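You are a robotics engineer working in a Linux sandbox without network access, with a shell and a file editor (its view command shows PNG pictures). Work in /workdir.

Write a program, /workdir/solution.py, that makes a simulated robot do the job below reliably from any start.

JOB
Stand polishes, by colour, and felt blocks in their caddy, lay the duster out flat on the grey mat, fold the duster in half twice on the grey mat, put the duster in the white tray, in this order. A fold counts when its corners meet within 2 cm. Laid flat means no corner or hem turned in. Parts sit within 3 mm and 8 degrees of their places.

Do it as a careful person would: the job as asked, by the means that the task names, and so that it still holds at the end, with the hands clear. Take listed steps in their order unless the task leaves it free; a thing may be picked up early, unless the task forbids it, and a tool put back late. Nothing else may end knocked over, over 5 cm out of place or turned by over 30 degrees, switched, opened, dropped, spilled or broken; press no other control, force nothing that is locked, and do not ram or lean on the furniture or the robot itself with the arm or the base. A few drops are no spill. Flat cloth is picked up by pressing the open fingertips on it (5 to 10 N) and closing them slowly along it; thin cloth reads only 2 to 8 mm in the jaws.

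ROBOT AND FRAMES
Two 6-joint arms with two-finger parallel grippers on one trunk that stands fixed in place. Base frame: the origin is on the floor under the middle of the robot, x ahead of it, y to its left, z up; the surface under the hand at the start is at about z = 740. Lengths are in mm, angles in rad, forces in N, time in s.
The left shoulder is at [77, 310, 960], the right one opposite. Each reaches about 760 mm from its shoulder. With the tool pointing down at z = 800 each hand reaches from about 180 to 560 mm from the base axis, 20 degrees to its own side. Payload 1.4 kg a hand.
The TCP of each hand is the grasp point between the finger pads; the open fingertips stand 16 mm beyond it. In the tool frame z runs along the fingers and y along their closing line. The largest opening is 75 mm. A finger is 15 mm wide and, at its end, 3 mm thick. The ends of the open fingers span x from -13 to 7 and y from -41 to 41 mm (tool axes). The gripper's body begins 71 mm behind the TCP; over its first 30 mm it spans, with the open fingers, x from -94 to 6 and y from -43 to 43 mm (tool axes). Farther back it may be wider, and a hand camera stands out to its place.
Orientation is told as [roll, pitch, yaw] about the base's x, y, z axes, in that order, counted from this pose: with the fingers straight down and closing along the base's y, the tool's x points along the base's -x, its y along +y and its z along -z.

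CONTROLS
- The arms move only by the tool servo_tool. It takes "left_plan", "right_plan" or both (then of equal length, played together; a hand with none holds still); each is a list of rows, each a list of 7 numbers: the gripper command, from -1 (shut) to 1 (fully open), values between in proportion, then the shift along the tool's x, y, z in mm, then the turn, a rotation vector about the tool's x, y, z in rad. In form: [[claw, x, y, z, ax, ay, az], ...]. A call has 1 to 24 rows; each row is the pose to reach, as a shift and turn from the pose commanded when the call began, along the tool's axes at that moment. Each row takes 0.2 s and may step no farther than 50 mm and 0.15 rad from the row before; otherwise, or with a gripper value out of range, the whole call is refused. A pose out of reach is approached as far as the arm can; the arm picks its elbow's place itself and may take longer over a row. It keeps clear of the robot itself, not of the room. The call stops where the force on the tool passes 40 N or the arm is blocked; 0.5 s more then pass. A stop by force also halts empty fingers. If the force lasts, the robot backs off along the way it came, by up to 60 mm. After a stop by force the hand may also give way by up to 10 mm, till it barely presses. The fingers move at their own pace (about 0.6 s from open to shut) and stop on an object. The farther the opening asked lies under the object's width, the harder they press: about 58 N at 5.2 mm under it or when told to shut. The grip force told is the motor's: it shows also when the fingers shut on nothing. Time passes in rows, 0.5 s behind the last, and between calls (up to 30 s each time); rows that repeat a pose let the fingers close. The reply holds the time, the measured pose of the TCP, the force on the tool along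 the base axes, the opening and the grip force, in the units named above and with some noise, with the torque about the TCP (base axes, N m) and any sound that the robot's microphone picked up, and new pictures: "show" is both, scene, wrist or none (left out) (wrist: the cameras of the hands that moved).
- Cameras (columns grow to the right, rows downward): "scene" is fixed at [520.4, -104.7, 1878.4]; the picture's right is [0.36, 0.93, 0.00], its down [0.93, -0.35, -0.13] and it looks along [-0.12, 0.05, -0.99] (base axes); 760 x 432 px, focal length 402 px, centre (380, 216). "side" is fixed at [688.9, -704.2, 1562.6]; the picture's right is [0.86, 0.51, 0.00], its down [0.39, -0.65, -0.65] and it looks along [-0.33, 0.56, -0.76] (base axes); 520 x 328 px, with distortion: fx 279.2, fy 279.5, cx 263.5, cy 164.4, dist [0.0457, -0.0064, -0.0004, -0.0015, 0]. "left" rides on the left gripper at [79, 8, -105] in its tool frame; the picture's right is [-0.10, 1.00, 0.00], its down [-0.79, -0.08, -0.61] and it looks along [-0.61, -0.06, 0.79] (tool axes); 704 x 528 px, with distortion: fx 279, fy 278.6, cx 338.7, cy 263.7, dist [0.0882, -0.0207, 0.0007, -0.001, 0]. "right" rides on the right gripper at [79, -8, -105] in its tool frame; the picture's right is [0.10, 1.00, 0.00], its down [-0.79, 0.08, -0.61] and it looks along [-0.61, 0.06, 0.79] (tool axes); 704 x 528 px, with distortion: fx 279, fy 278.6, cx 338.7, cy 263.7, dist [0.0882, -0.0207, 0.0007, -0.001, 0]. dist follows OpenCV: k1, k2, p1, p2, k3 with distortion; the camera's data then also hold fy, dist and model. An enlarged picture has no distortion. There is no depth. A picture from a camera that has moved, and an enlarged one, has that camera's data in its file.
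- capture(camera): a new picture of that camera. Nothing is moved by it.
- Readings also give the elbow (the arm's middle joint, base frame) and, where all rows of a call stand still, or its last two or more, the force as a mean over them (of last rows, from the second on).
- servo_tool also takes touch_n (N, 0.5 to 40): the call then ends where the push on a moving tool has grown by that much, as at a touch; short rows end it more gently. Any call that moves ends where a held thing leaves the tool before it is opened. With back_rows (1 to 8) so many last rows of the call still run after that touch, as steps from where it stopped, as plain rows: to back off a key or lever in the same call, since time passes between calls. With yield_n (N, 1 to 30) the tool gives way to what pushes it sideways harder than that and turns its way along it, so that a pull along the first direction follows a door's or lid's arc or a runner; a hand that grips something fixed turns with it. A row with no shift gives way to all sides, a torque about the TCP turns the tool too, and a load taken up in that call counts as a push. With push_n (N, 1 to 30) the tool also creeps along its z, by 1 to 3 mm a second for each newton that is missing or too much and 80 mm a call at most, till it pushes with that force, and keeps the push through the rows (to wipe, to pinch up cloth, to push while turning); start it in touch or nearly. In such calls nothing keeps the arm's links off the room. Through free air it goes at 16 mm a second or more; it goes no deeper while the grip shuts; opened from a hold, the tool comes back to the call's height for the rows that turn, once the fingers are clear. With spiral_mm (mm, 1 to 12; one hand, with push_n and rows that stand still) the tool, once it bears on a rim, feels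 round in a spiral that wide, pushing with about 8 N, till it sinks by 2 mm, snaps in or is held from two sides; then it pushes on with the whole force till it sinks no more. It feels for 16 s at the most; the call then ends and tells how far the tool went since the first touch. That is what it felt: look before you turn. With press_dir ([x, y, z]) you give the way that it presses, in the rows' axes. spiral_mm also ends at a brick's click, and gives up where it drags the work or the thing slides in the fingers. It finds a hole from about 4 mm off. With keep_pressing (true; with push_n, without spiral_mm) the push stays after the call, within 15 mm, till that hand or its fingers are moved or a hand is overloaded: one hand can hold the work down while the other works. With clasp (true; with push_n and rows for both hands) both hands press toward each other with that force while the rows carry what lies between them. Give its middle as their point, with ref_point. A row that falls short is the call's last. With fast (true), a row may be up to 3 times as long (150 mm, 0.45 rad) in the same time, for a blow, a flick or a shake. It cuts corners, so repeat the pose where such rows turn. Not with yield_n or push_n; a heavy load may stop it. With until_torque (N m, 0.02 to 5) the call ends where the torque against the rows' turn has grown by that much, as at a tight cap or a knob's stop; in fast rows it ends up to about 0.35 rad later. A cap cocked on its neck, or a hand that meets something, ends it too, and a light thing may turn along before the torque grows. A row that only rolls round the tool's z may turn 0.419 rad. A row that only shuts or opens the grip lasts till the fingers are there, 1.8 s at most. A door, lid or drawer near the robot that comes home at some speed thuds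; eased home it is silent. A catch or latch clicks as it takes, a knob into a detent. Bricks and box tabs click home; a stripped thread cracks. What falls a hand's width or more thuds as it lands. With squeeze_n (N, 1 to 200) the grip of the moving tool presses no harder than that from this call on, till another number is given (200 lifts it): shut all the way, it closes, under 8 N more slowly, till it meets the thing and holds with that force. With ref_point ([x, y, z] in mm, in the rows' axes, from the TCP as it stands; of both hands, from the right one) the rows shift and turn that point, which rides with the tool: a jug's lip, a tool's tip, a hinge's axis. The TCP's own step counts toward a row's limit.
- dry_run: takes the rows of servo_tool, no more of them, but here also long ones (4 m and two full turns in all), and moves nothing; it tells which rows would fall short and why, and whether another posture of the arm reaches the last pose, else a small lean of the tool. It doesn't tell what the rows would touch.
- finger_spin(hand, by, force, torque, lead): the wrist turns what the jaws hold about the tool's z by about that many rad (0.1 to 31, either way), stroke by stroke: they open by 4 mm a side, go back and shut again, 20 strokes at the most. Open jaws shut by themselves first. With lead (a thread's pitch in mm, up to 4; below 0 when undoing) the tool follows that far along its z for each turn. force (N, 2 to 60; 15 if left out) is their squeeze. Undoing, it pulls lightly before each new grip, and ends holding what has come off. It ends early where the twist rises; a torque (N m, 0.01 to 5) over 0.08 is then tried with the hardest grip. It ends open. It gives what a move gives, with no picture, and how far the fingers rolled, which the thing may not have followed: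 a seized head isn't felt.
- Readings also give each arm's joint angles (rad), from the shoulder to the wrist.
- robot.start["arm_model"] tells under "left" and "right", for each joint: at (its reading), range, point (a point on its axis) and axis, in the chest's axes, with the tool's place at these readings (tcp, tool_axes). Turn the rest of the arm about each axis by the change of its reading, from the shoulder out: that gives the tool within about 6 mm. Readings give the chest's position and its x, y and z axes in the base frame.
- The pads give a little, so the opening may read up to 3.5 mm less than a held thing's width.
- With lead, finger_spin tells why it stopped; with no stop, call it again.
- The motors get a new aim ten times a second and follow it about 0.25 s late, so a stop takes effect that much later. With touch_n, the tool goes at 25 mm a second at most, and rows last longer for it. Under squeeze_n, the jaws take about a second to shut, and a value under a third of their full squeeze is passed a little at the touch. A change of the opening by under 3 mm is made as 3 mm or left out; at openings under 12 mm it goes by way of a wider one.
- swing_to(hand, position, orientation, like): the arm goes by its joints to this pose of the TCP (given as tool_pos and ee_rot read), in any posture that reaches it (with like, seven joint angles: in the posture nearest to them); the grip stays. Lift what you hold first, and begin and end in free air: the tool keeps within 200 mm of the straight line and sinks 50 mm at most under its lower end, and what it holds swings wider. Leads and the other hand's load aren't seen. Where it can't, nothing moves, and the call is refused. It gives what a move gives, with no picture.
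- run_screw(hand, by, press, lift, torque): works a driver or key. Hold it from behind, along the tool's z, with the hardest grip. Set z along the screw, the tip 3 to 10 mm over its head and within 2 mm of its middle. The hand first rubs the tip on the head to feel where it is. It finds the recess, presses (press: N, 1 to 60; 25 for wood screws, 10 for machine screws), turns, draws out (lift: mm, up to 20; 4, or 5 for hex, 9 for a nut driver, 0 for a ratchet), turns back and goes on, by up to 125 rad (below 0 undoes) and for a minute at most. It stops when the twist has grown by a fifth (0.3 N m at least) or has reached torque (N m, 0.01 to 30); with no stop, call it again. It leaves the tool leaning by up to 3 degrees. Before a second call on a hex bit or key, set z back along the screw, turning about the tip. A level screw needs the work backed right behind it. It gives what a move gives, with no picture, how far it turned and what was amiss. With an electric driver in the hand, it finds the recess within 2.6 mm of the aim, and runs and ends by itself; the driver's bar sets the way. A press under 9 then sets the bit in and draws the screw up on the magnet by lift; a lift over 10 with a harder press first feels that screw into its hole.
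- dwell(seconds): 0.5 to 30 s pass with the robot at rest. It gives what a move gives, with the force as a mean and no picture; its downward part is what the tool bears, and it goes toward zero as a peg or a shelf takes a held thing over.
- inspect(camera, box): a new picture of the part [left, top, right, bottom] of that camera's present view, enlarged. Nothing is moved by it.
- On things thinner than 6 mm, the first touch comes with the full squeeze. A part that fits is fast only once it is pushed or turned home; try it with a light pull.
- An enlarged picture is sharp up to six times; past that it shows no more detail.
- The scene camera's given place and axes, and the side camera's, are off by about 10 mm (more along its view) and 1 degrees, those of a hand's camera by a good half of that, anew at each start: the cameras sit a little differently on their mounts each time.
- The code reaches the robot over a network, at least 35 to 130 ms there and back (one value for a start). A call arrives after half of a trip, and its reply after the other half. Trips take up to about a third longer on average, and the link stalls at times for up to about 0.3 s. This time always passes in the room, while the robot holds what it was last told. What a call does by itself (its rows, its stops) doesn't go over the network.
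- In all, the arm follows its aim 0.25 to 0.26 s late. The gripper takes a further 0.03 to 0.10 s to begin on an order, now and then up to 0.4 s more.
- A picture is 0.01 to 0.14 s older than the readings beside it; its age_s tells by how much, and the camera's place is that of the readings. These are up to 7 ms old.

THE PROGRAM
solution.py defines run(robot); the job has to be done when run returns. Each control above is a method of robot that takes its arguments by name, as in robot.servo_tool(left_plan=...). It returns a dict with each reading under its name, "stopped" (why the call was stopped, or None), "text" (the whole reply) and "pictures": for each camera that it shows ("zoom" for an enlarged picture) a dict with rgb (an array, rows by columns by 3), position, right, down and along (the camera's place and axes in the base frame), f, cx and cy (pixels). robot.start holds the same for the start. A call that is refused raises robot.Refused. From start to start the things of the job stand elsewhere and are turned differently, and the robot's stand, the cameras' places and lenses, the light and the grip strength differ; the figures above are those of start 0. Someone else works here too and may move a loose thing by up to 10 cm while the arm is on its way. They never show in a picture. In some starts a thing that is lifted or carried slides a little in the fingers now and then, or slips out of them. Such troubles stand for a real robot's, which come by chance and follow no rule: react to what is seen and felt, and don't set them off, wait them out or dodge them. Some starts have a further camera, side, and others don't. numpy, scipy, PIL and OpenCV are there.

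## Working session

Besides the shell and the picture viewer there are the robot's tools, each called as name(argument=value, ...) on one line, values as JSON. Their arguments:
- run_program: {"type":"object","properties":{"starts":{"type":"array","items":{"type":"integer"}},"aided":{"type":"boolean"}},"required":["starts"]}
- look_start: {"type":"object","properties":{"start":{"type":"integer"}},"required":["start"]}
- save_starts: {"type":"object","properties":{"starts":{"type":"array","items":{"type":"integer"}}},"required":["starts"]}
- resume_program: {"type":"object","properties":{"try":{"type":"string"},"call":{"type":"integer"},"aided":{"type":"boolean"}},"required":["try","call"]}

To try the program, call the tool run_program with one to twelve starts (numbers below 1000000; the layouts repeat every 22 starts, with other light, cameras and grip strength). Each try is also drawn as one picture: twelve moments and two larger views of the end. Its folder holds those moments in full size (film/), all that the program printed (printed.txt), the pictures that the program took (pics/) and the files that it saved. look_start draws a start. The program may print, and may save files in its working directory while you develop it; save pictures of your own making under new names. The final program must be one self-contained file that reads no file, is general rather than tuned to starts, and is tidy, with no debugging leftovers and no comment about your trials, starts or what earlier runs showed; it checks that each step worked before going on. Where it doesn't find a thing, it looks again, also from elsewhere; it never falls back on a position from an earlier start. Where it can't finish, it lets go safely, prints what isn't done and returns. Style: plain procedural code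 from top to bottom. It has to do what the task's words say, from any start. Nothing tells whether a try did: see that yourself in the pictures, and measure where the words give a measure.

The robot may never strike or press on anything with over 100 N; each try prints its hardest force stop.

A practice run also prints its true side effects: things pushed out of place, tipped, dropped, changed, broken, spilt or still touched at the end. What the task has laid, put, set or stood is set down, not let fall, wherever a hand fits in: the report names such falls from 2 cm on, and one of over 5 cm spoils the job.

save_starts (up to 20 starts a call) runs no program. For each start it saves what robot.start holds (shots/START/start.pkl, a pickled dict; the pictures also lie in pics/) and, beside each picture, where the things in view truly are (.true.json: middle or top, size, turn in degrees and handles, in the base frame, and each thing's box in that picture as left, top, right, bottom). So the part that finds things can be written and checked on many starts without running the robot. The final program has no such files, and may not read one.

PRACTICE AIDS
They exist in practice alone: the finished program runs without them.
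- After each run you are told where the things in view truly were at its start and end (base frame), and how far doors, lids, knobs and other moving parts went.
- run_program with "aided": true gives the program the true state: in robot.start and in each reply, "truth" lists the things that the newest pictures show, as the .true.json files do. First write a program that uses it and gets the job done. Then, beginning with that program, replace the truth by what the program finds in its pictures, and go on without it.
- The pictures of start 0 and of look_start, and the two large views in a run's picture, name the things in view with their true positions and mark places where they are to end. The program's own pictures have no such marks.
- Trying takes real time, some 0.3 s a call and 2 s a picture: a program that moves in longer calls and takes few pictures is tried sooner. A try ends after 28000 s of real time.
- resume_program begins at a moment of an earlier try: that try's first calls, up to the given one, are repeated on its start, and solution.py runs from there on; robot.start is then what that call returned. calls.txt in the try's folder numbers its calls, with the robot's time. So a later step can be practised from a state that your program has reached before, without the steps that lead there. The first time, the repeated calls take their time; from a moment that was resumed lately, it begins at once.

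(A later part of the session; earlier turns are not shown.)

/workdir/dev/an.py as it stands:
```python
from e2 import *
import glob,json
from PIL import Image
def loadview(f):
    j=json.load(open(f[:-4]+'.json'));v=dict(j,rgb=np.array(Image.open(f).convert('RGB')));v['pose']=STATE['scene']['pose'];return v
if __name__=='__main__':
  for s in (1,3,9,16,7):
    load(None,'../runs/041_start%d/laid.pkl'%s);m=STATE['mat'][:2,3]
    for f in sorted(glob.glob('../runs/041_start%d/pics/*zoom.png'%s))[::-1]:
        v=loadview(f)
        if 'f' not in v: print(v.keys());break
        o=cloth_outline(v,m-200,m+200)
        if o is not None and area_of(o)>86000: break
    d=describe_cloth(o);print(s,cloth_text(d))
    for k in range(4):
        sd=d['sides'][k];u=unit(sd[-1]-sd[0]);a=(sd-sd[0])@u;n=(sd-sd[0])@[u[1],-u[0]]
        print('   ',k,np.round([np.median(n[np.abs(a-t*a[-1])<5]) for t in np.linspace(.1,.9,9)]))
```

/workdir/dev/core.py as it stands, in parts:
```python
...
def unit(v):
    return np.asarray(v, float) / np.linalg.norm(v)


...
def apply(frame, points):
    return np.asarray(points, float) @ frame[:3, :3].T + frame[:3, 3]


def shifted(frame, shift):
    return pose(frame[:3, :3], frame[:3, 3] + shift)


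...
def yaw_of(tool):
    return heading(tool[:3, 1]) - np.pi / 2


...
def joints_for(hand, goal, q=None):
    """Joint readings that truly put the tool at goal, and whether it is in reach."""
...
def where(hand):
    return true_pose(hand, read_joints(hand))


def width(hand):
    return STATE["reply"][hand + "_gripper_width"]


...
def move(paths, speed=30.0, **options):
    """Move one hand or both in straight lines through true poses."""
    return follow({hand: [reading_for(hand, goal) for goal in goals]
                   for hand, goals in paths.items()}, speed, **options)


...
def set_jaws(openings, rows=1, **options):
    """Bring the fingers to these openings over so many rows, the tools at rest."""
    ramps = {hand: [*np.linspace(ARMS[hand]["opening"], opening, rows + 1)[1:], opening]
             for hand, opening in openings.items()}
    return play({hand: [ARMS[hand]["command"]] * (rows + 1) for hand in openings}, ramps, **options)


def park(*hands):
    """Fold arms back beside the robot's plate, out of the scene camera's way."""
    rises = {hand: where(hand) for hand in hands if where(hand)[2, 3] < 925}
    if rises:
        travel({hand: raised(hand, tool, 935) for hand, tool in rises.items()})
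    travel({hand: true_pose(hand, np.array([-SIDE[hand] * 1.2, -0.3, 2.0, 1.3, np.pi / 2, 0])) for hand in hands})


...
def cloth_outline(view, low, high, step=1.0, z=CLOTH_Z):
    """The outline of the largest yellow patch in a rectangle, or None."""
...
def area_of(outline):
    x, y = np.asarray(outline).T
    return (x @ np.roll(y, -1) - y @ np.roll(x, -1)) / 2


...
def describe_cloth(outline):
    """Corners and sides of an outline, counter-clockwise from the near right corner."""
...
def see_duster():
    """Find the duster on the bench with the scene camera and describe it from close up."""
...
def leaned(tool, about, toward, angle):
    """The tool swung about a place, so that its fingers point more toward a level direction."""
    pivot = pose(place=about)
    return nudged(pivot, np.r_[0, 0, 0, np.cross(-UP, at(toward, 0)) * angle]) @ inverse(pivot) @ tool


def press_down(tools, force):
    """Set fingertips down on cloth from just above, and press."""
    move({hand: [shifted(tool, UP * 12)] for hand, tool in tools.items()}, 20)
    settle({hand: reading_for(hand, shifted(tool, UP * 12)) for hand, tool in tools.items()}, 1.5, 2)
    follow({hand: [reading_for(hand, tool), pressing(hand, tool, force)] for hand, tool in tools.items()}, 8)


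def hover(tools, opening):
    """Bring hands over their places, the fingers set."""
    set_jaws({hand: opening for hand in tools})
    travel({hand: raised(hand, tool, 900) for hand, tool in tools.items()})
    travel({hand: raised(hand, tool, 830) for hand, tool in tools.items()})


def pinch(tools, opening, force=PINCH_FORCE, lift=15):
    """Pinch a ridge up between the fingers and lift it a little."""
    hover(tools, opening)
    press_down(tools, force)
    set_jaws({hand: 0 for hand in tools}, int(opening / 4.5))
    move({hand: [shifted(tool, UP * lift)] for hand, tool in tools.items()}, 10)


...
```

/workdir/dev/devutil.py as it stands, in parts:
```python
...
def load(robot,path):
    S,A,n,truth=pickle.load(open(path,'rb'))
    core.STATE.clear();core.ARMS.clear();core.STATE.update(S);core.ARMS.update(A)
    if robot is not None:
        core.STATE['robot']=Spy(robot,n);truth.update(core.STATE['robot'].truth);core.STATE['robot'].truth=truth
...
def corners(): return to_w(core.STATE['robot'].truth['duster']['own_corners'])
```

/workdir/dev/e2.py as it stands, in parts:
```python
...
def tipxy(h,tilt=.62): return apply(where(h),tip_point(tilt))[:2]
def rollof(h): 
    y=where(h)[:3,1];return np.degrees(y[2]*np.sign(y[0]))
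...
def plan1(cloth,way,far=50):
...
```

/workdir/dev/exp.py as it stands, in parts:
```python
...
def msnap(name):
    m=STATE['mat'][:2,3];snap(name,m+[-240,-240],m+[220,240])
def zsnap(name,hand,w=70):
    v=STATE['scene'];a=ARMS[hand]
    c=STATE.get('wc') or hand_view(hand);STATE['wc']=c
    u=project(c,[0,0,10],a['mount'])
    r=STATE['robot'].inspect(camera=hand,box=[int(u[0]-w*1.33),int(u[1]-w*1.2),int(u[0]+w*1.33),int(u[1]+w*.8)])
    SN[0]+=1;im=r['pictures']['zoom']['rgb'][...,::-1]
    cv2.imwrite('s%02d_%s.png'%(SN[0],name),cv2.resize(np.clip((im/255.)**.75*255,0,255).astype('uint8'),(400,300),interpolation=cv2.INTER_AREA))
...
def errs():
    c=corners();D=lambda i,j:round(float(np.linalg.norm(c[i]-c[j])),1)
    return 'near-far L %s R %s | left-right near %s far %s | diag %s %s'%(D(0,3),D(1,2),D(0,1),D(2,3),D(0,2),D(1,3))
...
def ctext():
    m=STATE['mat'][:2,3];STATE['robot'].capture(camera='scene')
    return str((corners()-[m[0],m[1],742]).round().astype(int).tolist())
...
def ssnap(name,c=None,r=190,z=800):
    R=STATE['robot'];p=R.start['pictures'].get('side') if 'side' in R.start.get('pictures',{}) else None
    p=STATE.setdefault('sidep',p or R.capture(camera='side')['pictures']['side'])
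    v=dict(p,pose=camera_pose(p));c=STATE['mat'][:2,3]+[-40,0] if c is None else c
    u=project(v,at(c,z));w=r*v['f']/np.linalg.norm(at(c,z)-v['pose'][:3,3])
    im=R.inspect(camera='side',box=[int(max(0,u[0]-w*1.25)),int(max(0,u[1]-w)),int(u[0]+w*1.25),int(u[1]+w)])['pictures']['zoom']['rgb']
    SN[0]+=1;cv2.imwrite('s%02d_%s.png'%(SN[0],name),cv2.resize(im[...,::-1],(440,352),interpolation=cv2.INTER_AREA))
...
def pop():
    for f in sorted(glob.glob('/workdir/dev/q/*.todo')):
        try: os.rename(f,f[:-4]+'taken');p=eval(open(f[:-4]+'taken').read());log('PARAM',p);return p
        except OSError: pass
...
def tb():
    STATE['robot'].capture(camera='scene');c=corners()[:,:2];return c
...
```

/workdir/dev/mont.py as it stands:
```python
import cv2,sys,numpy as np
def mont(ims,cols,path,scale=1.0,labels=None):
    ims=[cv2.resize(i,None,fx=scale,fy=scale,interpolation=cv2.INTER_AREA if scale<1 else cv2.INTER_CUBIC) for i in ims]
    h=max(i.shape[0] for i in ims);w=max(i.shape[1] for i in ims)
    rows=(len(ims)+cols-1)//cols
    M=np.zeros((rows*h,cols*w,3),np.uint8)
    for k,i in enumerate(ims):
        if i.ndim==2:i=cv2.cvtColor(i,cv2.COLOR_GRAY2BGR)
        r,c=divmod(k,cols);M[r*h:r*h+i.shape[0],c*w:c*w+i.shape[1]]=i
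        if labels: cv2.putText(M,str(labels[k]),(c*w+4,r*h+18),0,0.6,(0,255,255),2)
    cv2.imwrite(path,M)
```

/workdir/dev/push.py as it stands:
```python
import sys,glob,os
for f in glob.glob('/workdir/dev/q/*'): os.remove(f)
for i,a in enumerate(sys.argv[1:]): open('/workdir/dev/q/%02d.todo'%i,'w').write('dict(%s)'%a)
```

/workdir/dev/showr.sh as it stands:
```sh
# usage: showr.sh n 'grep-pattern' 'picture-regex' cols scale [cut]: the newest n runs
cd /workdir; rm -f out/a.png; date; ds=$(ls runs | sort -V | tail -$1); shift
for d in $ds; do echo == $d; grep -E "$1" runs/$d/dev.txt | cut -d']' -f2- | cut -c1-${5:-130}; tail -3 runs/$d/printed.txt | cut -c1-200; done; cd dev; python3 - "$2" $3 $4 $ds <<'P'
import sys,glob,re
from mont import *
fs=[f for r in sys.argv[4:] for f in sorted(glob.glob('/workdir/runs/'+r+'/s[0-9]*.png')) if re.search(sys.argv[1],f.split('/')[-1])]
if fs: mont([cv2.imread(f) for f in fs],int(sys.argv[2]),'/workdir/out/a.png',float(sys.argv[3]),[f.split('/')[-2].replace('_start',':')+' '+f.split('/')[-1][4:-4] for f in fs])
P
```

View /workdir/out/a.png

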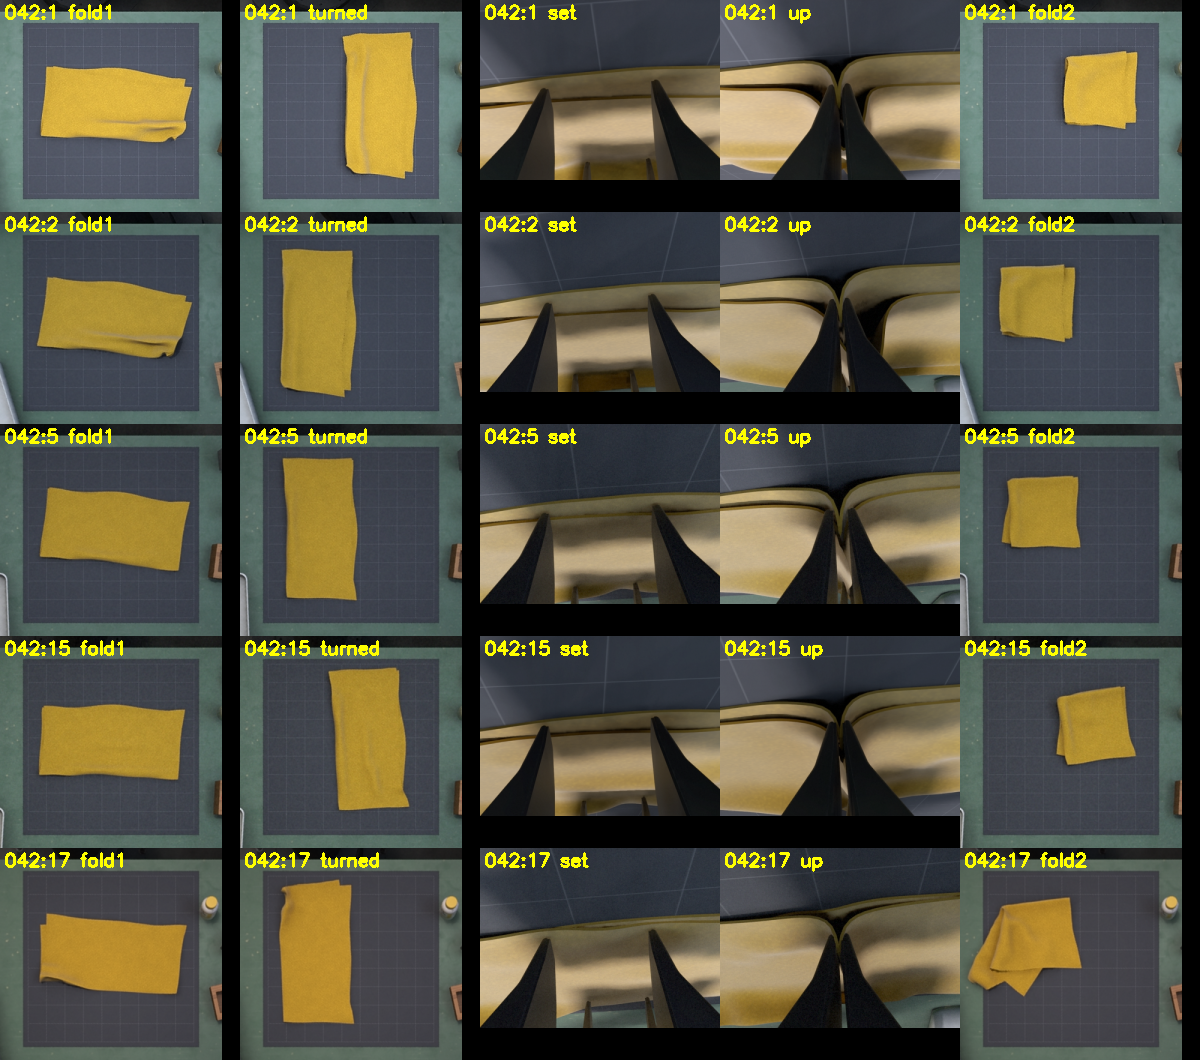

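```bash
cd /workdir; grep -h -E "W1|fold1 corners|saved laid" runs/042_start{1,2,5,15,17}/dev.txt | cut -c1-140; grep -h " c \[" runs/042_start{7,9}/dev.txt | cut -c1-140;  sed -n '96,104p' runs/042_start1/calls.txt | cut -c1-200
```

```text
[93 157] saved laid
[104 182] W1 1 [3.0, 2.4]
[111 203] fold1 corners [[-51, 174, 1], [-96, -125, 3], [-95, -140, 1], [-68, 160, 1]] 770.0 0.53
[111 184] saved laid
[122 204] W1 1 [2.3, 2.0]
[130 227] fold1 corners [[-44, 175, 1], [-98, -122, 3], [-98, -136, 1], [-58, 163, 1]] 768.0 0.53
[95 164] saved laid
[106 186] W1 1 [2.0, 2.0]
[114 208] fold1 corners [[-70, 168, 3], [-102, -133, 2], [-100, -136, 1], [-63, 164, 1]] 756.0 0.53
[95 153] saved laid
[106 177] W1 1 [2.2, 1.9]
[114 198] fold1 corners [[-80, 158, 3], [-88, -145, 2], [-85, -148, 1], [-75, 153, 1]] 755.0 0.54
[91 151] saved laid
[101 173] W1 1 [2.0, 2.0]
[108 194] fold1 corners [[-72, 163, 1], [-97, -138, 1], [-73, -152, 1], [-69, 150, 1]] 770.0 0.53
[62 91] c [[-236, -478], [52, -524], [86, -240], [-211, -186]] L [293. 292. 286. 302.] D [400. 428.] A 0.971 dent [11.  9.  3.  7.]
[79 126] c [[-236, -105], [47, -156], [75, 69], [-190, 192]] L [301. 288. 227. 292.] D [356. 421.] A 0.872 dent [ 8. 10. 15.  6.]
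[93 150] c [[-162, -101], [138, -98], [138, 129], [-156, 200]] L [301. 300. 227. 302.] D [378. 419.] A 0.902 dent [ 9.  7. 17.  8.]
[107 174] c [[-149, -103], [146, -92], [143, 135], [-147, 199]] L [302. 295. 227. 297.] D [377. 413.] A 0.898 dent [11. 10. 16.  7.]
[120 199] c [[-139, -101], [159, -89], [156, 136], [-137, 200]] L [301. 298. 225. 300.] D [378. 414.] A 0.899 dent [12.  9. 16.  8.]
[133 221] c [[-131, -117], [154, -80], [151, 141], [-141, 176]] L [293. 287. 221. 294.] D [382. 391.] A 0.840 dent [ 6. 10. 16. 11.]
[147 245] c [[-126, -117], [160, -81], [148, 148], [-143, 176]] L [293. 288. 229. 292.] D [381. 397.] A 0.849 dent [ 4. 11. 16. 11.]
[161 270] c [[-114, -124], [169, -71], [147, 154], [-145, 167]] L [293. 288. 226. 292.] D [381. 394.] A 0.838 dent [ 3. 10. 16. 13.]
[175 297] c [[-108, -128], [173, -66], [145, 158], [-147, 163]] L [294. 288. 226. 292.] D [382. 393.] A 0.838 dent [ 3.  9. 15. 12.]
[61 92] c [[-226, -572], [75, -566], [64, -267], [-236, -272]] L [300. 301. 299. 300.] D [421. 428.] A 0.989 dent [ 8.  9.  8. 10.]
[80 128] c [[-230, -553], [71, -556], [52, -257], [-224, -255]] L [298. 301. 300. 276.] D [409. 421.] A 0.941 dent [11. 12. 26. 10.]
[98 170] c [[-220, -82], [-13, -167], [70, 121], [-173, 151]] L [238. 224. 300. 245.] D [354. 356.] A 0.785 dent [12. 13. 21. 34.]
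[112 195] c [[-177, -125], [123, -154], [141, 146], [-146, 136]] L [263. 301. 301. 287.] D [418. 396.] A 0.942 dent [ 7. 10. 14.  6.]
[126 218] c [[-175, -133], [127, -152], [135, 147], [-154, 137]] L [271. 303. 299. 289.] D [418. 403.] A 0.951 dent [ 8. 11.  9.  6.]
[140 241] c [[-170, -141], [130, -152], [130, 149], [-158, 131]] L [272. 300. 301. 289.] D [417. 404.] A 0.950 dent [ 6. 11.  9.  6.]
[154 264] c [[-168, -146], [133, -149], [126, 151], [-164, 124]] L [270. 301. 300. 291.] D [418. 403.] A 0.949 dent [ 7. 11. 10.  7.]
[167 286] c [[-164, -152], [136, -145], [120, 154], [-169, 119]] L [271. 300. 299. 291.] D [417. 403.] A 0.949 dent [ 7. 10.  9.  7.]
[181 309] c [[-161, -159], [140, -144], [115, 155], [-173, 112]] L [271. 301. 300. 291.] D [418. 404.] A 0.950 dent [ 7. 10.  9.  7.]
96 160.1 s servo_tool
97 165.6 s servo_tool
98 167.0 s servo_tool
99 168.6 s servo_tool
100 169.5 s servo_tool
101 170.2 s servo_tool
102 172.3 s servo_tool
103 179.7 s servo_tool
104 181.5 s servo_tool
```

```bash
cd /workdir; cat > solution.py <<'E'
import sys,os; sys.path.insert(0,'/workdir/dev')
from e2 import *
def run(robot):
    load(robot,'/workdir/runs/042_start1/laid.pkl')
    d=see_duster();G,P=plan1(d,1);log(ctext());pinch(G,36);log('W1',[width(h) for h in HANDS],ctext(),[tipxy(h)-STATE['mat'][:2,3] for h in HANDS]);zsnap('p','left')
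    move({h:P[h][:4] for h in HANDS},15);log('hang',ctext());zsnap('h','left');ssnap('h')
    move({h:P[h][4:] for h in HANDS},15);log('down',ctext(),[width(h) for h in HANDS],[apply(where(h),[7,0,16]) for h in HANDS]);zsnap('d','left');ssnap('d')
    tools={h:where(h) for h in HANDS}
    set_jaws({h:30 for h in HANDS},4);log('open',ctext());zsnap('o','left')
    move({h:[shifted(t,UP*35)] for h,t in tools.items()},15);log('up',ctext());zsnap('u','left')
    park(*HANDS);msnap('fold1');log('F1',errs())
E
```

```text
(no output)
```

resume_program(try="042_start1", call=93, aided=true)

```text
start 1: the program ran to its end; ended at 200 s after 34 calls; force stops 0; side effects: none; picture: runs/043_start1/film.png
truly, at the start (base frame, mm): polish caddy middle [568.0, 323.0, 757.0], turned -109.0 degrees; coarse polish middle [425.0, 316.0, 786.0], turned 13.0 degrees; medium polish middle [385.0, 208.0, 786.0], turned 0.0 degrees; fine polish middle [366.0, 272.0, 786.0], turned -140.0 degrees; felt block middle [437.0, 439.0, 772.0], turned -112.0 degrees; felt block middle [294.0, 265.0, 772.0], turned 75.0 degrees; duster middle [391.0, -354.0, 740.0], its own corners [[244.0, -189.0, 735.0], [239.0, -490.0, 716.0], [530.0, -512.0, 741.0], [546.0, -211.0, 745.0]], 100% lying open; grey mat top [475.0, -30.0, 742.0], turned -90.0 degrees; white tray top [661.0, -379.0, 744.0], turned -86.0 degrees; tray middle [661.0, -379.0, 752.0], turned -86.0 degrees
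truly, at the end (base frame, mm): polish caddy middle [568.0, 323.0, 757.0], turned -109.0 degrees; coarse polish middle [425.0, 316.0, 786.0], turned 13.0 degrees; medium polish middle [384.0, 210.0, 786.0], turned 5.0 degrees; fine polish middle [366.0, 272.0, 786.0], turned -140.0 degrees; felt block middle [437.0, 439.0, 772.0], turned -112.0 degrees; felt block middle [294.0, 265.0, 772.0], turned 75.0 degrees; duster middle [465.0, -23.0, 745.0], its own corners [[424.0, 144.0, 743.0], [379.0, -155.0, 745.0], [379.0, -170.0, 743.0], [405.0, 130.0, 743.0]], 53% lying open; grey mat top [475.0, -30.0, 742.0], turned -90.0 degrees; white tray top [661.0, -379.0, 744.0], turned -86.0 degrees
```

```bash
cd /workdir/dev; bash showr.sh 1 '.' '.' 4 .8 210
```

```text
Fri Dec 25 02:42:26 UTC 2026
== 043_start1
 [[-160, 173, 1], [-178, -129, 1], [123, -150, 1], [139, 144, 2]]
 W1 [2.4, 2.1] [[-126, 181, 1], [-163, -120, 1], [105, -148, 1], [114, 151, 2]] [array([-15. , 132.9]), array([ -28.7, -122.8])]
 hang [[-157, 180, 57], [-188, -119, 27], [-188, -134, 23], [-159, 164, 32]]
 down [[-51, 174, 1], [-96, -125, 3], [-96, -140, 1], [-72, 160, 1]] [2.4, 2.1] [array([522.6,  88.9, 754.8]), array([ 513.4, -164. ,  753.2])]
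 open [[-51, 174, 1], [-96, -125, 3], [-96, -140, 1], [-70, 160, 1]]
 up [[-51, 174, 1], [-96, -125, 3], [-96, -140, 1], [-70, 160, 1]]
 fold1 corners [[-51, 174, 1], [-96, -125, 3], [-96, -140, 1], [-70, 160, 1]] 765.0 0.53
 F1 near-far L 23.6 R 15.1 | left-right near 302.4 far 301.1 | diag 317.2 286.2
```

View /workdir/out/a.png

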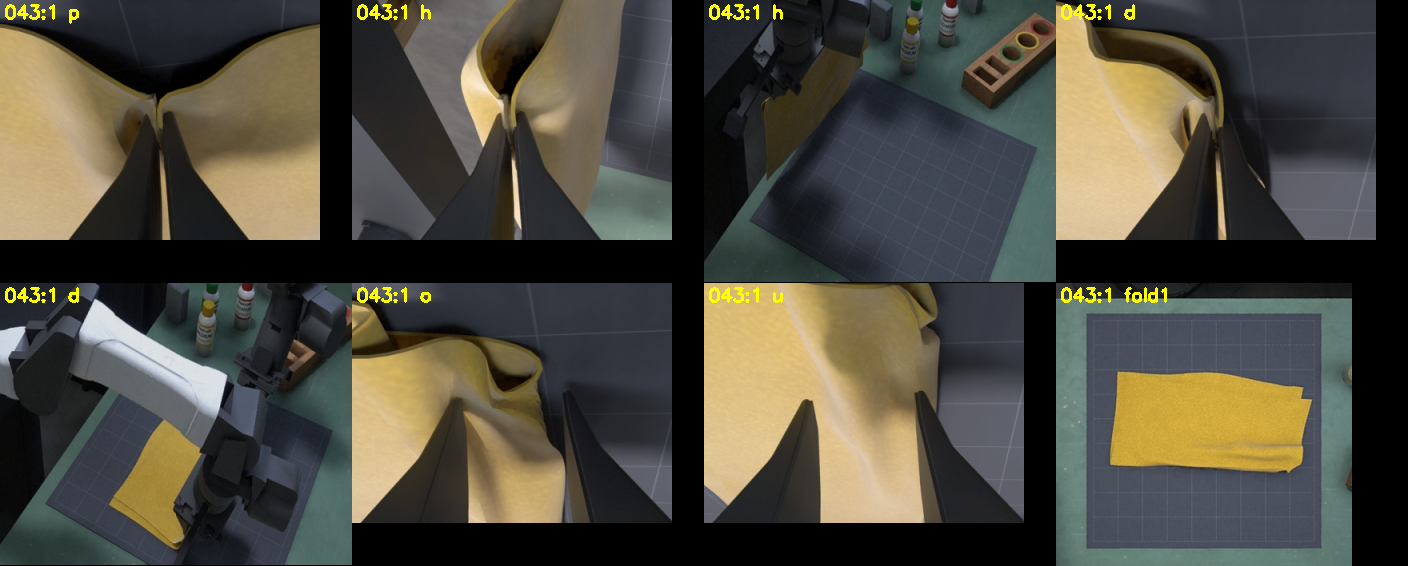

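```bash
cd /workdir; cat > solution.py <<'E'
import sys,os; sys.path.insert(0,'/workdir/dev')
from e2 import *
def run(robot):
    p=pop();load(robot,'/workdir/runs/042_start%d/laid.pkl'%p['s'])
    d=see_duster();G,P=plan1(d,1);pinch(G,36);log('W1',[width(h) for h in HANDS],ctext());zsnap('p',p['h'])
    tip={h:apply(G[h],[7,0,16]) for h in HANDS};u=unit(tip['left']-tip['right']);n=np.array([u[1],-u[0]])
    for sp,lean in p['seq']:
        move({h:[leaned(shifted(G[h],UP*162+u*SIDE[h]*sp),tip[h]+UP*162+u*SIDE[h]*sp,n,lean)] for h in HANDS},15)
        tb();log(sp,lean,(corners()[:,2]-742).round(),[width(h) for h in HANDS],[np.array(STATE['reply'][h+'_force'])[1] for h in HANDS],round(np.linalg.norm(tipxy('left')-tipxy('right'))-np.linalg.norm(tip['left']-tip['right']),1));zsnap('%d_%.1f'%(sp,lean),p['h'])
E
cd dev; python3 push.py "s=1,h='left',seq=[(0,0),(4,0),(8,0),(8,.4),(8,-.4)]" "s=17,h='right',seq=[(0,0),(0,.4),(0,-.4),(4,0),(8,0)]"
```

```text
(no output)
```

resume_program(try="042_start1", call=93, aided=true)

```text
start 1: the program ran to its end; ended at 189 s after 29 calls; force stops 0; side effects: pk cloth is still touched; picture: runs/044_start1/film.png
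truly, at the start (base frame, mm): polish caddy middle [568.0, 323.0, 757.0], turned -109.0 degrees; coarse polish middle [425.0, 316.0, 786.0], turned 13.0 degrees; medium polish middle [385.0, 208.0, 786.0], turned 0.0 degrees; fine polish middle [366.0, 272.0, 786.0], turned -140.0 degrees; felt block middle [437.0, 439.0, 772.0], turned -112.0 degrees; felt block middle [294.0, 265.0, 772.0], turned 75.0 degrees; duster middle [391.0, -354.0, 740.0], its own corners [[244.0, -189.0, 735.0], [239.0, -490.0, 716.0], [530.0, -512.0, 741.0], [546.0, -211.0, 745.0]], 100% lying open; grey mat top [475.0, -30.0, 742.0], turned -90.0 degrees; white tray top [661.0, -379.0, 744.0], turned -86.0 degrees; tray middle [661.0, -379.0, 752.0], turned -86.0 degrees
truly, at the end (base frame, mm): polish caddy middle [568.0, 323.0, 757.0], turned -109.0 degrees; coarse polish middle [425.0, 316.0, 786.0], turned 13.0 degrees; medium polish middle [384.0, 210.0, 786.0], turned 5.0 degrees; fine polish middle [366.0, 272.0, 786.0], turned -140.0 degrees; felt block middle [437.0, 439.0, 772.0], turned -112.0 degrees; felt block middle [294.0, 265.0, 772.0], turned 75.0 degrees; duster middle [456.0, -19.0, 846.0], its own corners [[463.0, 145.0, 796.0], [440.0, -154.0, 770.0], [455.0, -169.0, 766.0], [471.0, 128.0, 776.0]], 13% lying open; grey mat top [475.0, -30.0, 742.0], turned -90.0 degrees; white tray top [661.0, -379.0, 744.0], turned -86.0 degrees; tray middle [661.0, -379.0, 752.0], turned -86.0 degrees; small enamel tin middle [770.0, 380.0, 776.0], turned -65.0 degrees
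```

resume_program(try="042_start17", call=91, aided=true)

```text
start 17: the program ran to its end; ended at 185 s after 29 calls; force stops 0; side effects: pk cloth is still touched; picture: runs/045_start17/film.png
truly, at the start (base frame, mm): polish caddy middle [547.0, 505.0, 757.0], turned -78.0 degrees; coarse polish middle [371.0, 515.0, 786.0], turned 88.0 degrees; medium polish middle [374.0, 378.0, 786.0], turned -178.0 degrees; fine polish middle [378.0, 587.0, 786.0], turned -29.0 degrees; felt block middle [310.0, 519.0, 772.0], turned -108.0 degrees; felt block middle [445.0, 428.0, 772.0], turned -136.0 degrees; duster middle [393.0, -177.0, 740.0], its own corners [[241.0, -16.0, 735.0], [237.0, -318.0, 727.0], [537.0, -331.0, 741.0], [543.0, -30.0, 742.0]], 100% lying open; grey mat top [475.0, 170.0, 742.0], turned -90.0 degrees; white tray top [660.0, -178.0, 744.0], turned -83.0 degrees
truly, at the end (base frame, mm): polish caddy middle [547.0, 505.0, 757.0], turned -78.0 degrees; coarse polish middle [371.0, 515.0, 786.0], turned 88.0 degrees; medium polish middle [374.0, 378.0, 786.0], turned -178.0 degrees; fine polish middle [378.0, 587.0, 786.0], turned -29.0 degrees; felt block middle [310.0, 519.0, 772.0], turned -108.0 degrees; felt block middle [445.0, 428.0, 772.0], turned -136.0 degrees; duster middle [459.0, 180.0, 845.0], its own corners [[480.0, 346.0, 799.0], [446.0, 47.0, 766.0], [456.0, 28.0, 768.0], [475.0, 329.0, 775.0]], 12% lying open; grey mat top [475.0, 170.0, 742.0], turned -90.0 degrees; white tray top [660.0, -178.0, 744.0], turned -83.0 degrees; tray middle [660.0, -178.0, 752.0], turned -83.0 degrees; small enamel tin middle [770.0, 580.0, 776.0], turned -65.0 degrees
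```

```bash
cd /workdir/dev; bash showr.sh 2 '.' '.' 6 .6 210
```

```text
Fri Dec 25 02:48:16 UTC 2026
== 044_start1
 PARAM {'s': 1, 'h': 'left', 'seq': [(0, 0), (4, 0), (8, 0), (8, 0.4), (8, -0.4)]}
 W1 [2.4, 2.1] [[-125, 181, 1], [-163, -120, 1], [104, -147, 1], [114, 151, 2]]
 0 0 [49. 19. 19. 32.] [2.4, 2.1] [np.float64(-0.2), np.float64(-0.1)] -3.2
 4 0 [49. 23. 21. 32.] [2.4, 2.1] [np.float64(-1.5), np.float64(2.2)] -0.2
 8 0 [52. 25. 22. 36.] [2.4, 2.1] [np.float64(-2.5), np.float64(1.9)] 1.5
 8 0.4 [48. 23. 26. 39.] [2.4, 2.1] [np.float64(-1.6), np.float64(1.0)] 1.5
 call 120 servo_tool stopped: None ['left hand out of reach, approached as far as the arm can: row 11 (row 11: joint 4 at its end (1 is at the shoulder); short by 3.0 mm and 0.087 rad)']
 8 -0.4 [54. 28. 24. 35.] [2.4, 1.8] [np.float64(-1.7), np.float64(0.1)] 0.9
== 045_start17
 PARAM {'s': 17, 'h': 'right', 'seq': [(0, 0), (0, 0.4), (0, -0.4), (4, 0), (8, 0)]}
 W1 [2.2, 2.0] [[-116, 182, 1], [-161, -118, 1], [105, -153, 1], [120, 149, 2]]
 0 0 [55. 24. 24. 26.] [2.2, 2.0] [np.float64(0.0), np.float64(-2.5)] -3.3
 0 0.4 [53. 22. 26. 30.] [2.2, 2.0] [np.float64(-0.2), np.float64(5.9)] -1.0
 call 112 servo_tool stopped: None ['left hand out of reach, approached as far as the arm can: row 8 (row 8: joint 4 at its end (1 is at the shoulder); short by 2.0 mm and 0.07 rad)']
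 0 -0.4 [58. 24. 24. 28.] [2.2, 2.0] [np.float64(0.3), np.float64(-5.7)] -7.5
 4 0 [57. 22. 24. 32.] [2.2, 2.0] [np.float64(-1.3), np.float64(-1.9)] 2.5
 8 0 [57. 24. 26. 33.] [2.2, 2.0] [np.float64(-0.9), np.float64(3.1)] 4.6
```

View /workdir/out/a.png

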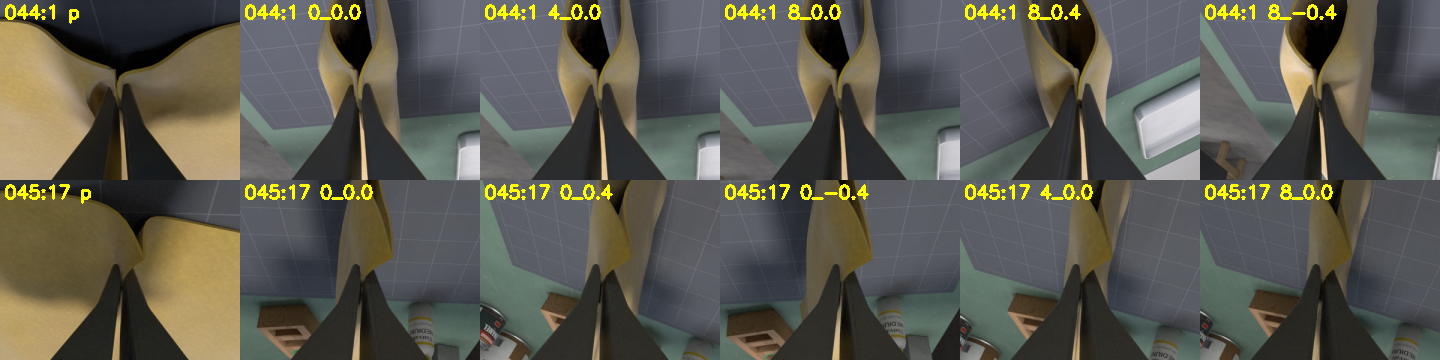

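```bash
cd /workdir; grep -h -B1 -A3 "widths \[" runs/0{1,2}*/dev.txt | cut -c1-170 | head -24; grep -h "fold1 corners" runs/041_*/dev.txt | cut -c1-110; grep -h " c \[" runs/04{1,2}_start1/dev.txt | sed -n '3p;7p' | cut -c1-140
```

```text
[116 211] widths [1.9, 1.9]
--
[117 202] widths [2.1, 1.9]
[119 204] (0, 770, 0) [[-134, 159, 1], [-162, -143, 1], [100, -163, 1], [115, 137, 2]]
[122 205] (0, 820, 0.1) [[-93, 160, 1], [-131, -141, 1], [67, -159, 1], [84, 142, 2]]
[125 207] (5, 870, 0.2) [[-15, 159, 22], [-84, -132, 1], [23, -150, 1], [4, 151, 10]]
--
[117 207] widths [2.7, 2.1]
[119 208] (0, 770, 0) [[-137, 156, 1], [-160, -145, 1], [100, -167, 1], [117, 134, 2]]
[122 212] (85, 905, 0.55) [[71, 142, 23], [58, -160, 26], [70, -165, 31], [90, 134, 33]]
[125 214] (30, 870, 0.5) [[48, 144, 1], [34, -156, 1], [43, -162, 1], [61, 138, 2]]
[112 203] fold1 corners [[20, 144, 1], [1, -158, 1], [5, -161, 3], [16, 140, 4]] 758.0 0.53
[127 243] fold1 corners [[23, 137, 1], [-1, -165, 1], [4, -167, 3], [19, 133, 4]] 768.0 0.52
[114 208] fold1 corners [[14, 150, 1], [5, -153, 1], [10, -154, 3], [8, 145, 4]] 757.0 0.52
[125 226] fold1 corners [[22, 143, 1], [-2, -159, 1], [3, -161, 3], [16, 141, 4]] 758.0 0.52
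[110 203] fold1 corners [[13, 146, 1], [-2, -157, 1], [2, -158, 3], [11, 143, 4]] 757.0 0.52
[112 194] fold1 corners [[18, 145, 1], [-3, -158, 1], [3, -160, 3], [13, 142, 4]] 758.0 0.53
[114 211] fold1 corners [[20, 141, 1], [-4, -161, 1], [2, -162, 3], [17, 139, 4]] 758.0 0.53
[114 200] fold1 corners [[20, 141, 1], [-6, -161, 1], [0, -162, 3], [13, 139, 4]] 758.0 0.52
[113 202] fold1 corners [[20, 144, 1], [-4, -159, 1], [2, -159, 2], [11, 142, 4]] 758.0 0.52
[112 214] fold1 corners [[18, 144, 1], [-3, -159, 1], [1, -160, 3], [14, 141, 4]] 758.0 0.52
[93 160] c [[-181, -126], [121, -151], [139, 145], [-159, 173]] L [300. 303. 297. 299.] D [419. 428.] A 0.983 dent [7. 9. 6. 9.]
[92 157] c [[-178, -127], [122, -150], [139, 143], [-159, 172]] L [300. 301. 293. 299.] D [416. 427.] A 0.976 dent [ 7.  9.  5. 10.]
```

```bash
cd /workdir/dev; cat > t1.py <<'E'
from an import *
for run in ('041_start1','042_start1','042_start17'):
    load(None,'../runs/%s/laid.pkl'%run);m=STATE['mat'][:2,3]
    for f in sorted(glob.glob('../runs/%s/pics/*zoom.png'%run))[::-1]:
        v=loadview(f);o=cloth_outline(v,m-200,m+200) if 300<v['f']/1 and np.abs(np.array(v['position'])[2])>1500 else None
        if o is not None and area_of(o)>86000: break
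    d=describe_cloth(o);G,P=plan1(d,1)
    for h in HANDS: print(run,h,apply(G[h],[7,0,16])-[*m,0],np.degrees(yaw_of(G[h])).round(1),np.arccos(-G[h][2,2]).round(2),np.round(joints_for(h,G[h])[0],2).tolist())
E
python3 t1.py; sed -n '94,112p' ../runs/041_start1/calls.txt | cut -d' ' -f2,4 | tr '\n' ';'; echo; sed -n '94,112p' ../runs/042_start1/calls.txt | cut -d' ' -f2,4 | tr '\n' ';'
```

```text
041_start1 left [-11.4 135.  743. ] -93.9 0.45 [0.38, 0.82, 1.57, 0.59, 1.16, -1.13]
041_start1 right [ -28.6 -124.   743. ] 86.1 0.45 [0.3, 0.67, 1.84, 0.39, 1.16, -1.13]
042_start1 left [-11.3 135.  743. ] -93.5 0.45 [0.38, 0.82, 1.57, 0.59, 1.17, -1.12]
042_start1 right [ -26.7 -124.   743. ] 86.5 0.45 [0.3, 0.68, 1.83, 0.4, 1.15, -1.14]
042_start17 left [ -6.8 131.1 743. ] -95.0 0.45 [-0.08, 0.87, 1.49, 0.96, 1.13, -1.69]
042_start17 right [ -29.2 -126.1  743. ] 85.0 0.45 [0.7, 0.97, 1.28, 0.51, 1.29, -0.65]
160.0 inspect;160.1 capture;160.3 inspect;161.9 servo_tool;167.4 servo_tool;168.8 servo_tool;170.4 servo_tool;171.2 servo_tool;172.0 servo_tool;174.1 servo_tool;181.4 servo_tool;183.3 servo_tool;189.1 servo_tool;192.2 servo_tool;194.0 servo_tool;196.3 servo_tool;197.8 servo_tool;203.2 servo_tool;203.3 inspect;
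157.3 capture;157.4 inspect;160.1 servo_tool;165.6 servo_tool;167.0 servo_tool;168.6 servo_tool;169.5 servo_tool;170.2 servo_tool;172.3 servo_tool;179.7 servo_tool;181.5 servo_tool;187.2 servo_tool;190.8 servo_tool;193.4 servo_tool;195.8 servo_tool;197.4 servo_tool;202.9 servo_tool;202.9 inspect;203.1 capture;
```

```bash
cd /workdir; cat > solution.py <<'E'
import sys,os; sys.path.insert(0,'/workdir/dev')
from e2 import *
def run(robot):
    load(robot,'/workdir/runs/042_start1/laid.pkl')
    d=see_duster();G,P=plan1(d,-1);log(ctext())
    hover(G,36);press_down(G,7);log([rollof(h) for h in HANDS],[apply(where(h),[7,0,16])-[*STATE['mat'][:2,3],0] for h in HANDS]);zsnap('set','left')
    for o in (27,18,9,0): set_jaws({h:o for h in HANDS},2);log(o,ctext(),np.array([tipxy(h)[0]-STATE['mat'][0,3] for h in HANDS]));zsnap('c%d'%o,'left')
    move({h:[shifted(G[h],UP*15)] for h in HANDS},10)
    log('W1',[width(h) for h in HANDS],ctext());zsnap('p','left')
    move({h:P[h][:4] for h in HANDS},15);log('hang',ctext());zsnap('h','left')
    move({h:P[h][4:] for h in HANDS},15);log('down',ctext());zsnap('d','left')
E
```

```text
(no output)
```

resume_program(try="042_start1", call=93, aided=true)

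```text
start 1: the program ran to its end; ended at 196 s after 33 calls; force stops 0; side effects: pk cloth is still touched; picture: runs/046_start1/film.png
truly, at the start (base frame, mm): polish caddy middle [568.0, 323.0, 757.0], turned -109.0 degrees; coarse polish middle [425.0, 316.0, 786.0], turned 13.0 degrees; medium polish middle [385.0, 208.0, 786.0], turned 0.0 degrees; fine polish middle [366.0, 272.0, 786.0], turned -140.0 degrees; felt block middle [437.0, 439.0, 772.0], turned -112.0 degrees; felt block middle [294.0, 265.0, 772.0], turned 75.0 degrees; duster middle [391.0, -354.0, 740.0], its own corners [[244.0, -189.0, 735.0], [239.0, -490.0, 716.0], [530.0, -512.0, 741.0], [546.0, -211.0, 745.0]], 100% lying open; grey mat top [475.0, -30.0, 742.0], turned -90.0 degrees; white tray top [661.0, -379.0, 744.0], turned -86.0 degrees; tray middle [661.0, -379.0, 752.0], turned -86.0 degrees
truly, at the end (base frame, mm): polish caddy middle [568.0, 323.0, 757.0], turned -109.0 degrees; coarse polish middle [425.0, 316.0, 786.0], turned 13.0 degrees; medium polish middle [384.0, 210.0, 786.0], turned 5.0 degrees; fine polish middle [366.0, 272.0, 786.0], turned -140.0 degrees; felt block middle [437.0, 439.0, 772.0], turned -112.0 degrees; felt block middle [294.0, 265.0, 772.0], turned 75.0 degrees; duster middle [408.0, -31.0, 747.0], its own corners [[472.0, 130.0, 743.0], [476.0, -173.0, 743.0], [476.0, -185.0, 744.0], [478.0, 114.0, 745.0]], 51% lying open; grey mat top [475.0, -30.0, 742.0], turned -90.0 degrees; white tray top [661.0, -379.0, 744.0], turned -86.0 degrees; tray middle [661.0, -379.0, 752.0], turned -86.0 degrees
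```

```bash
cd /workdir/dev; bash showr.sh 1 '.' '.' 4 .8 210
```

```text
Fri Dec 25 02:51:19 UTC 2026
== 046_start1
 [[-160, 173, 1], [-178, -129, 1], [123, -150, 1], [139, 144, 2]]
 [np.float64(-0.6169256455680299), np.float64(-0.4325684141488195)] [array([-15.2, 136.7, 743.7]), array([ -28.6, -124.5,  743.5])]
 27 [[-153, 174, 1], [-173, -128, 1], [119, -151, 1], [135, 147, 2]] [-14.5 -27.4]
 18 [[-148, 174, 1], [-169, -128, 1], [114, -148, 1], [121, 152, 2]] [-14.1 -27.4]
 9 [[-139, 176, 1], [-165, -126, 1], [110, -149, 1], [118, 151, 2]] [-13.8 -28.1]
 0 [[-122, 180, 1], [-160, -120, 1], [107, -148, 1], [109, 153, 2]] [-13.8 -27.9]
 W1 [2.1, 2.1] [[-125, 180, 1], [-162, -120, 1], [105, -147, 1], [108, 154, 2]]
 hang [[105, 153, 36], [94, -149, 19], [94, -165, 26], [107, 132, 22]]
 down [[-3, 160, 1], [1, -143, 1], [1, -155, 2], [3, 144, 3]]
```

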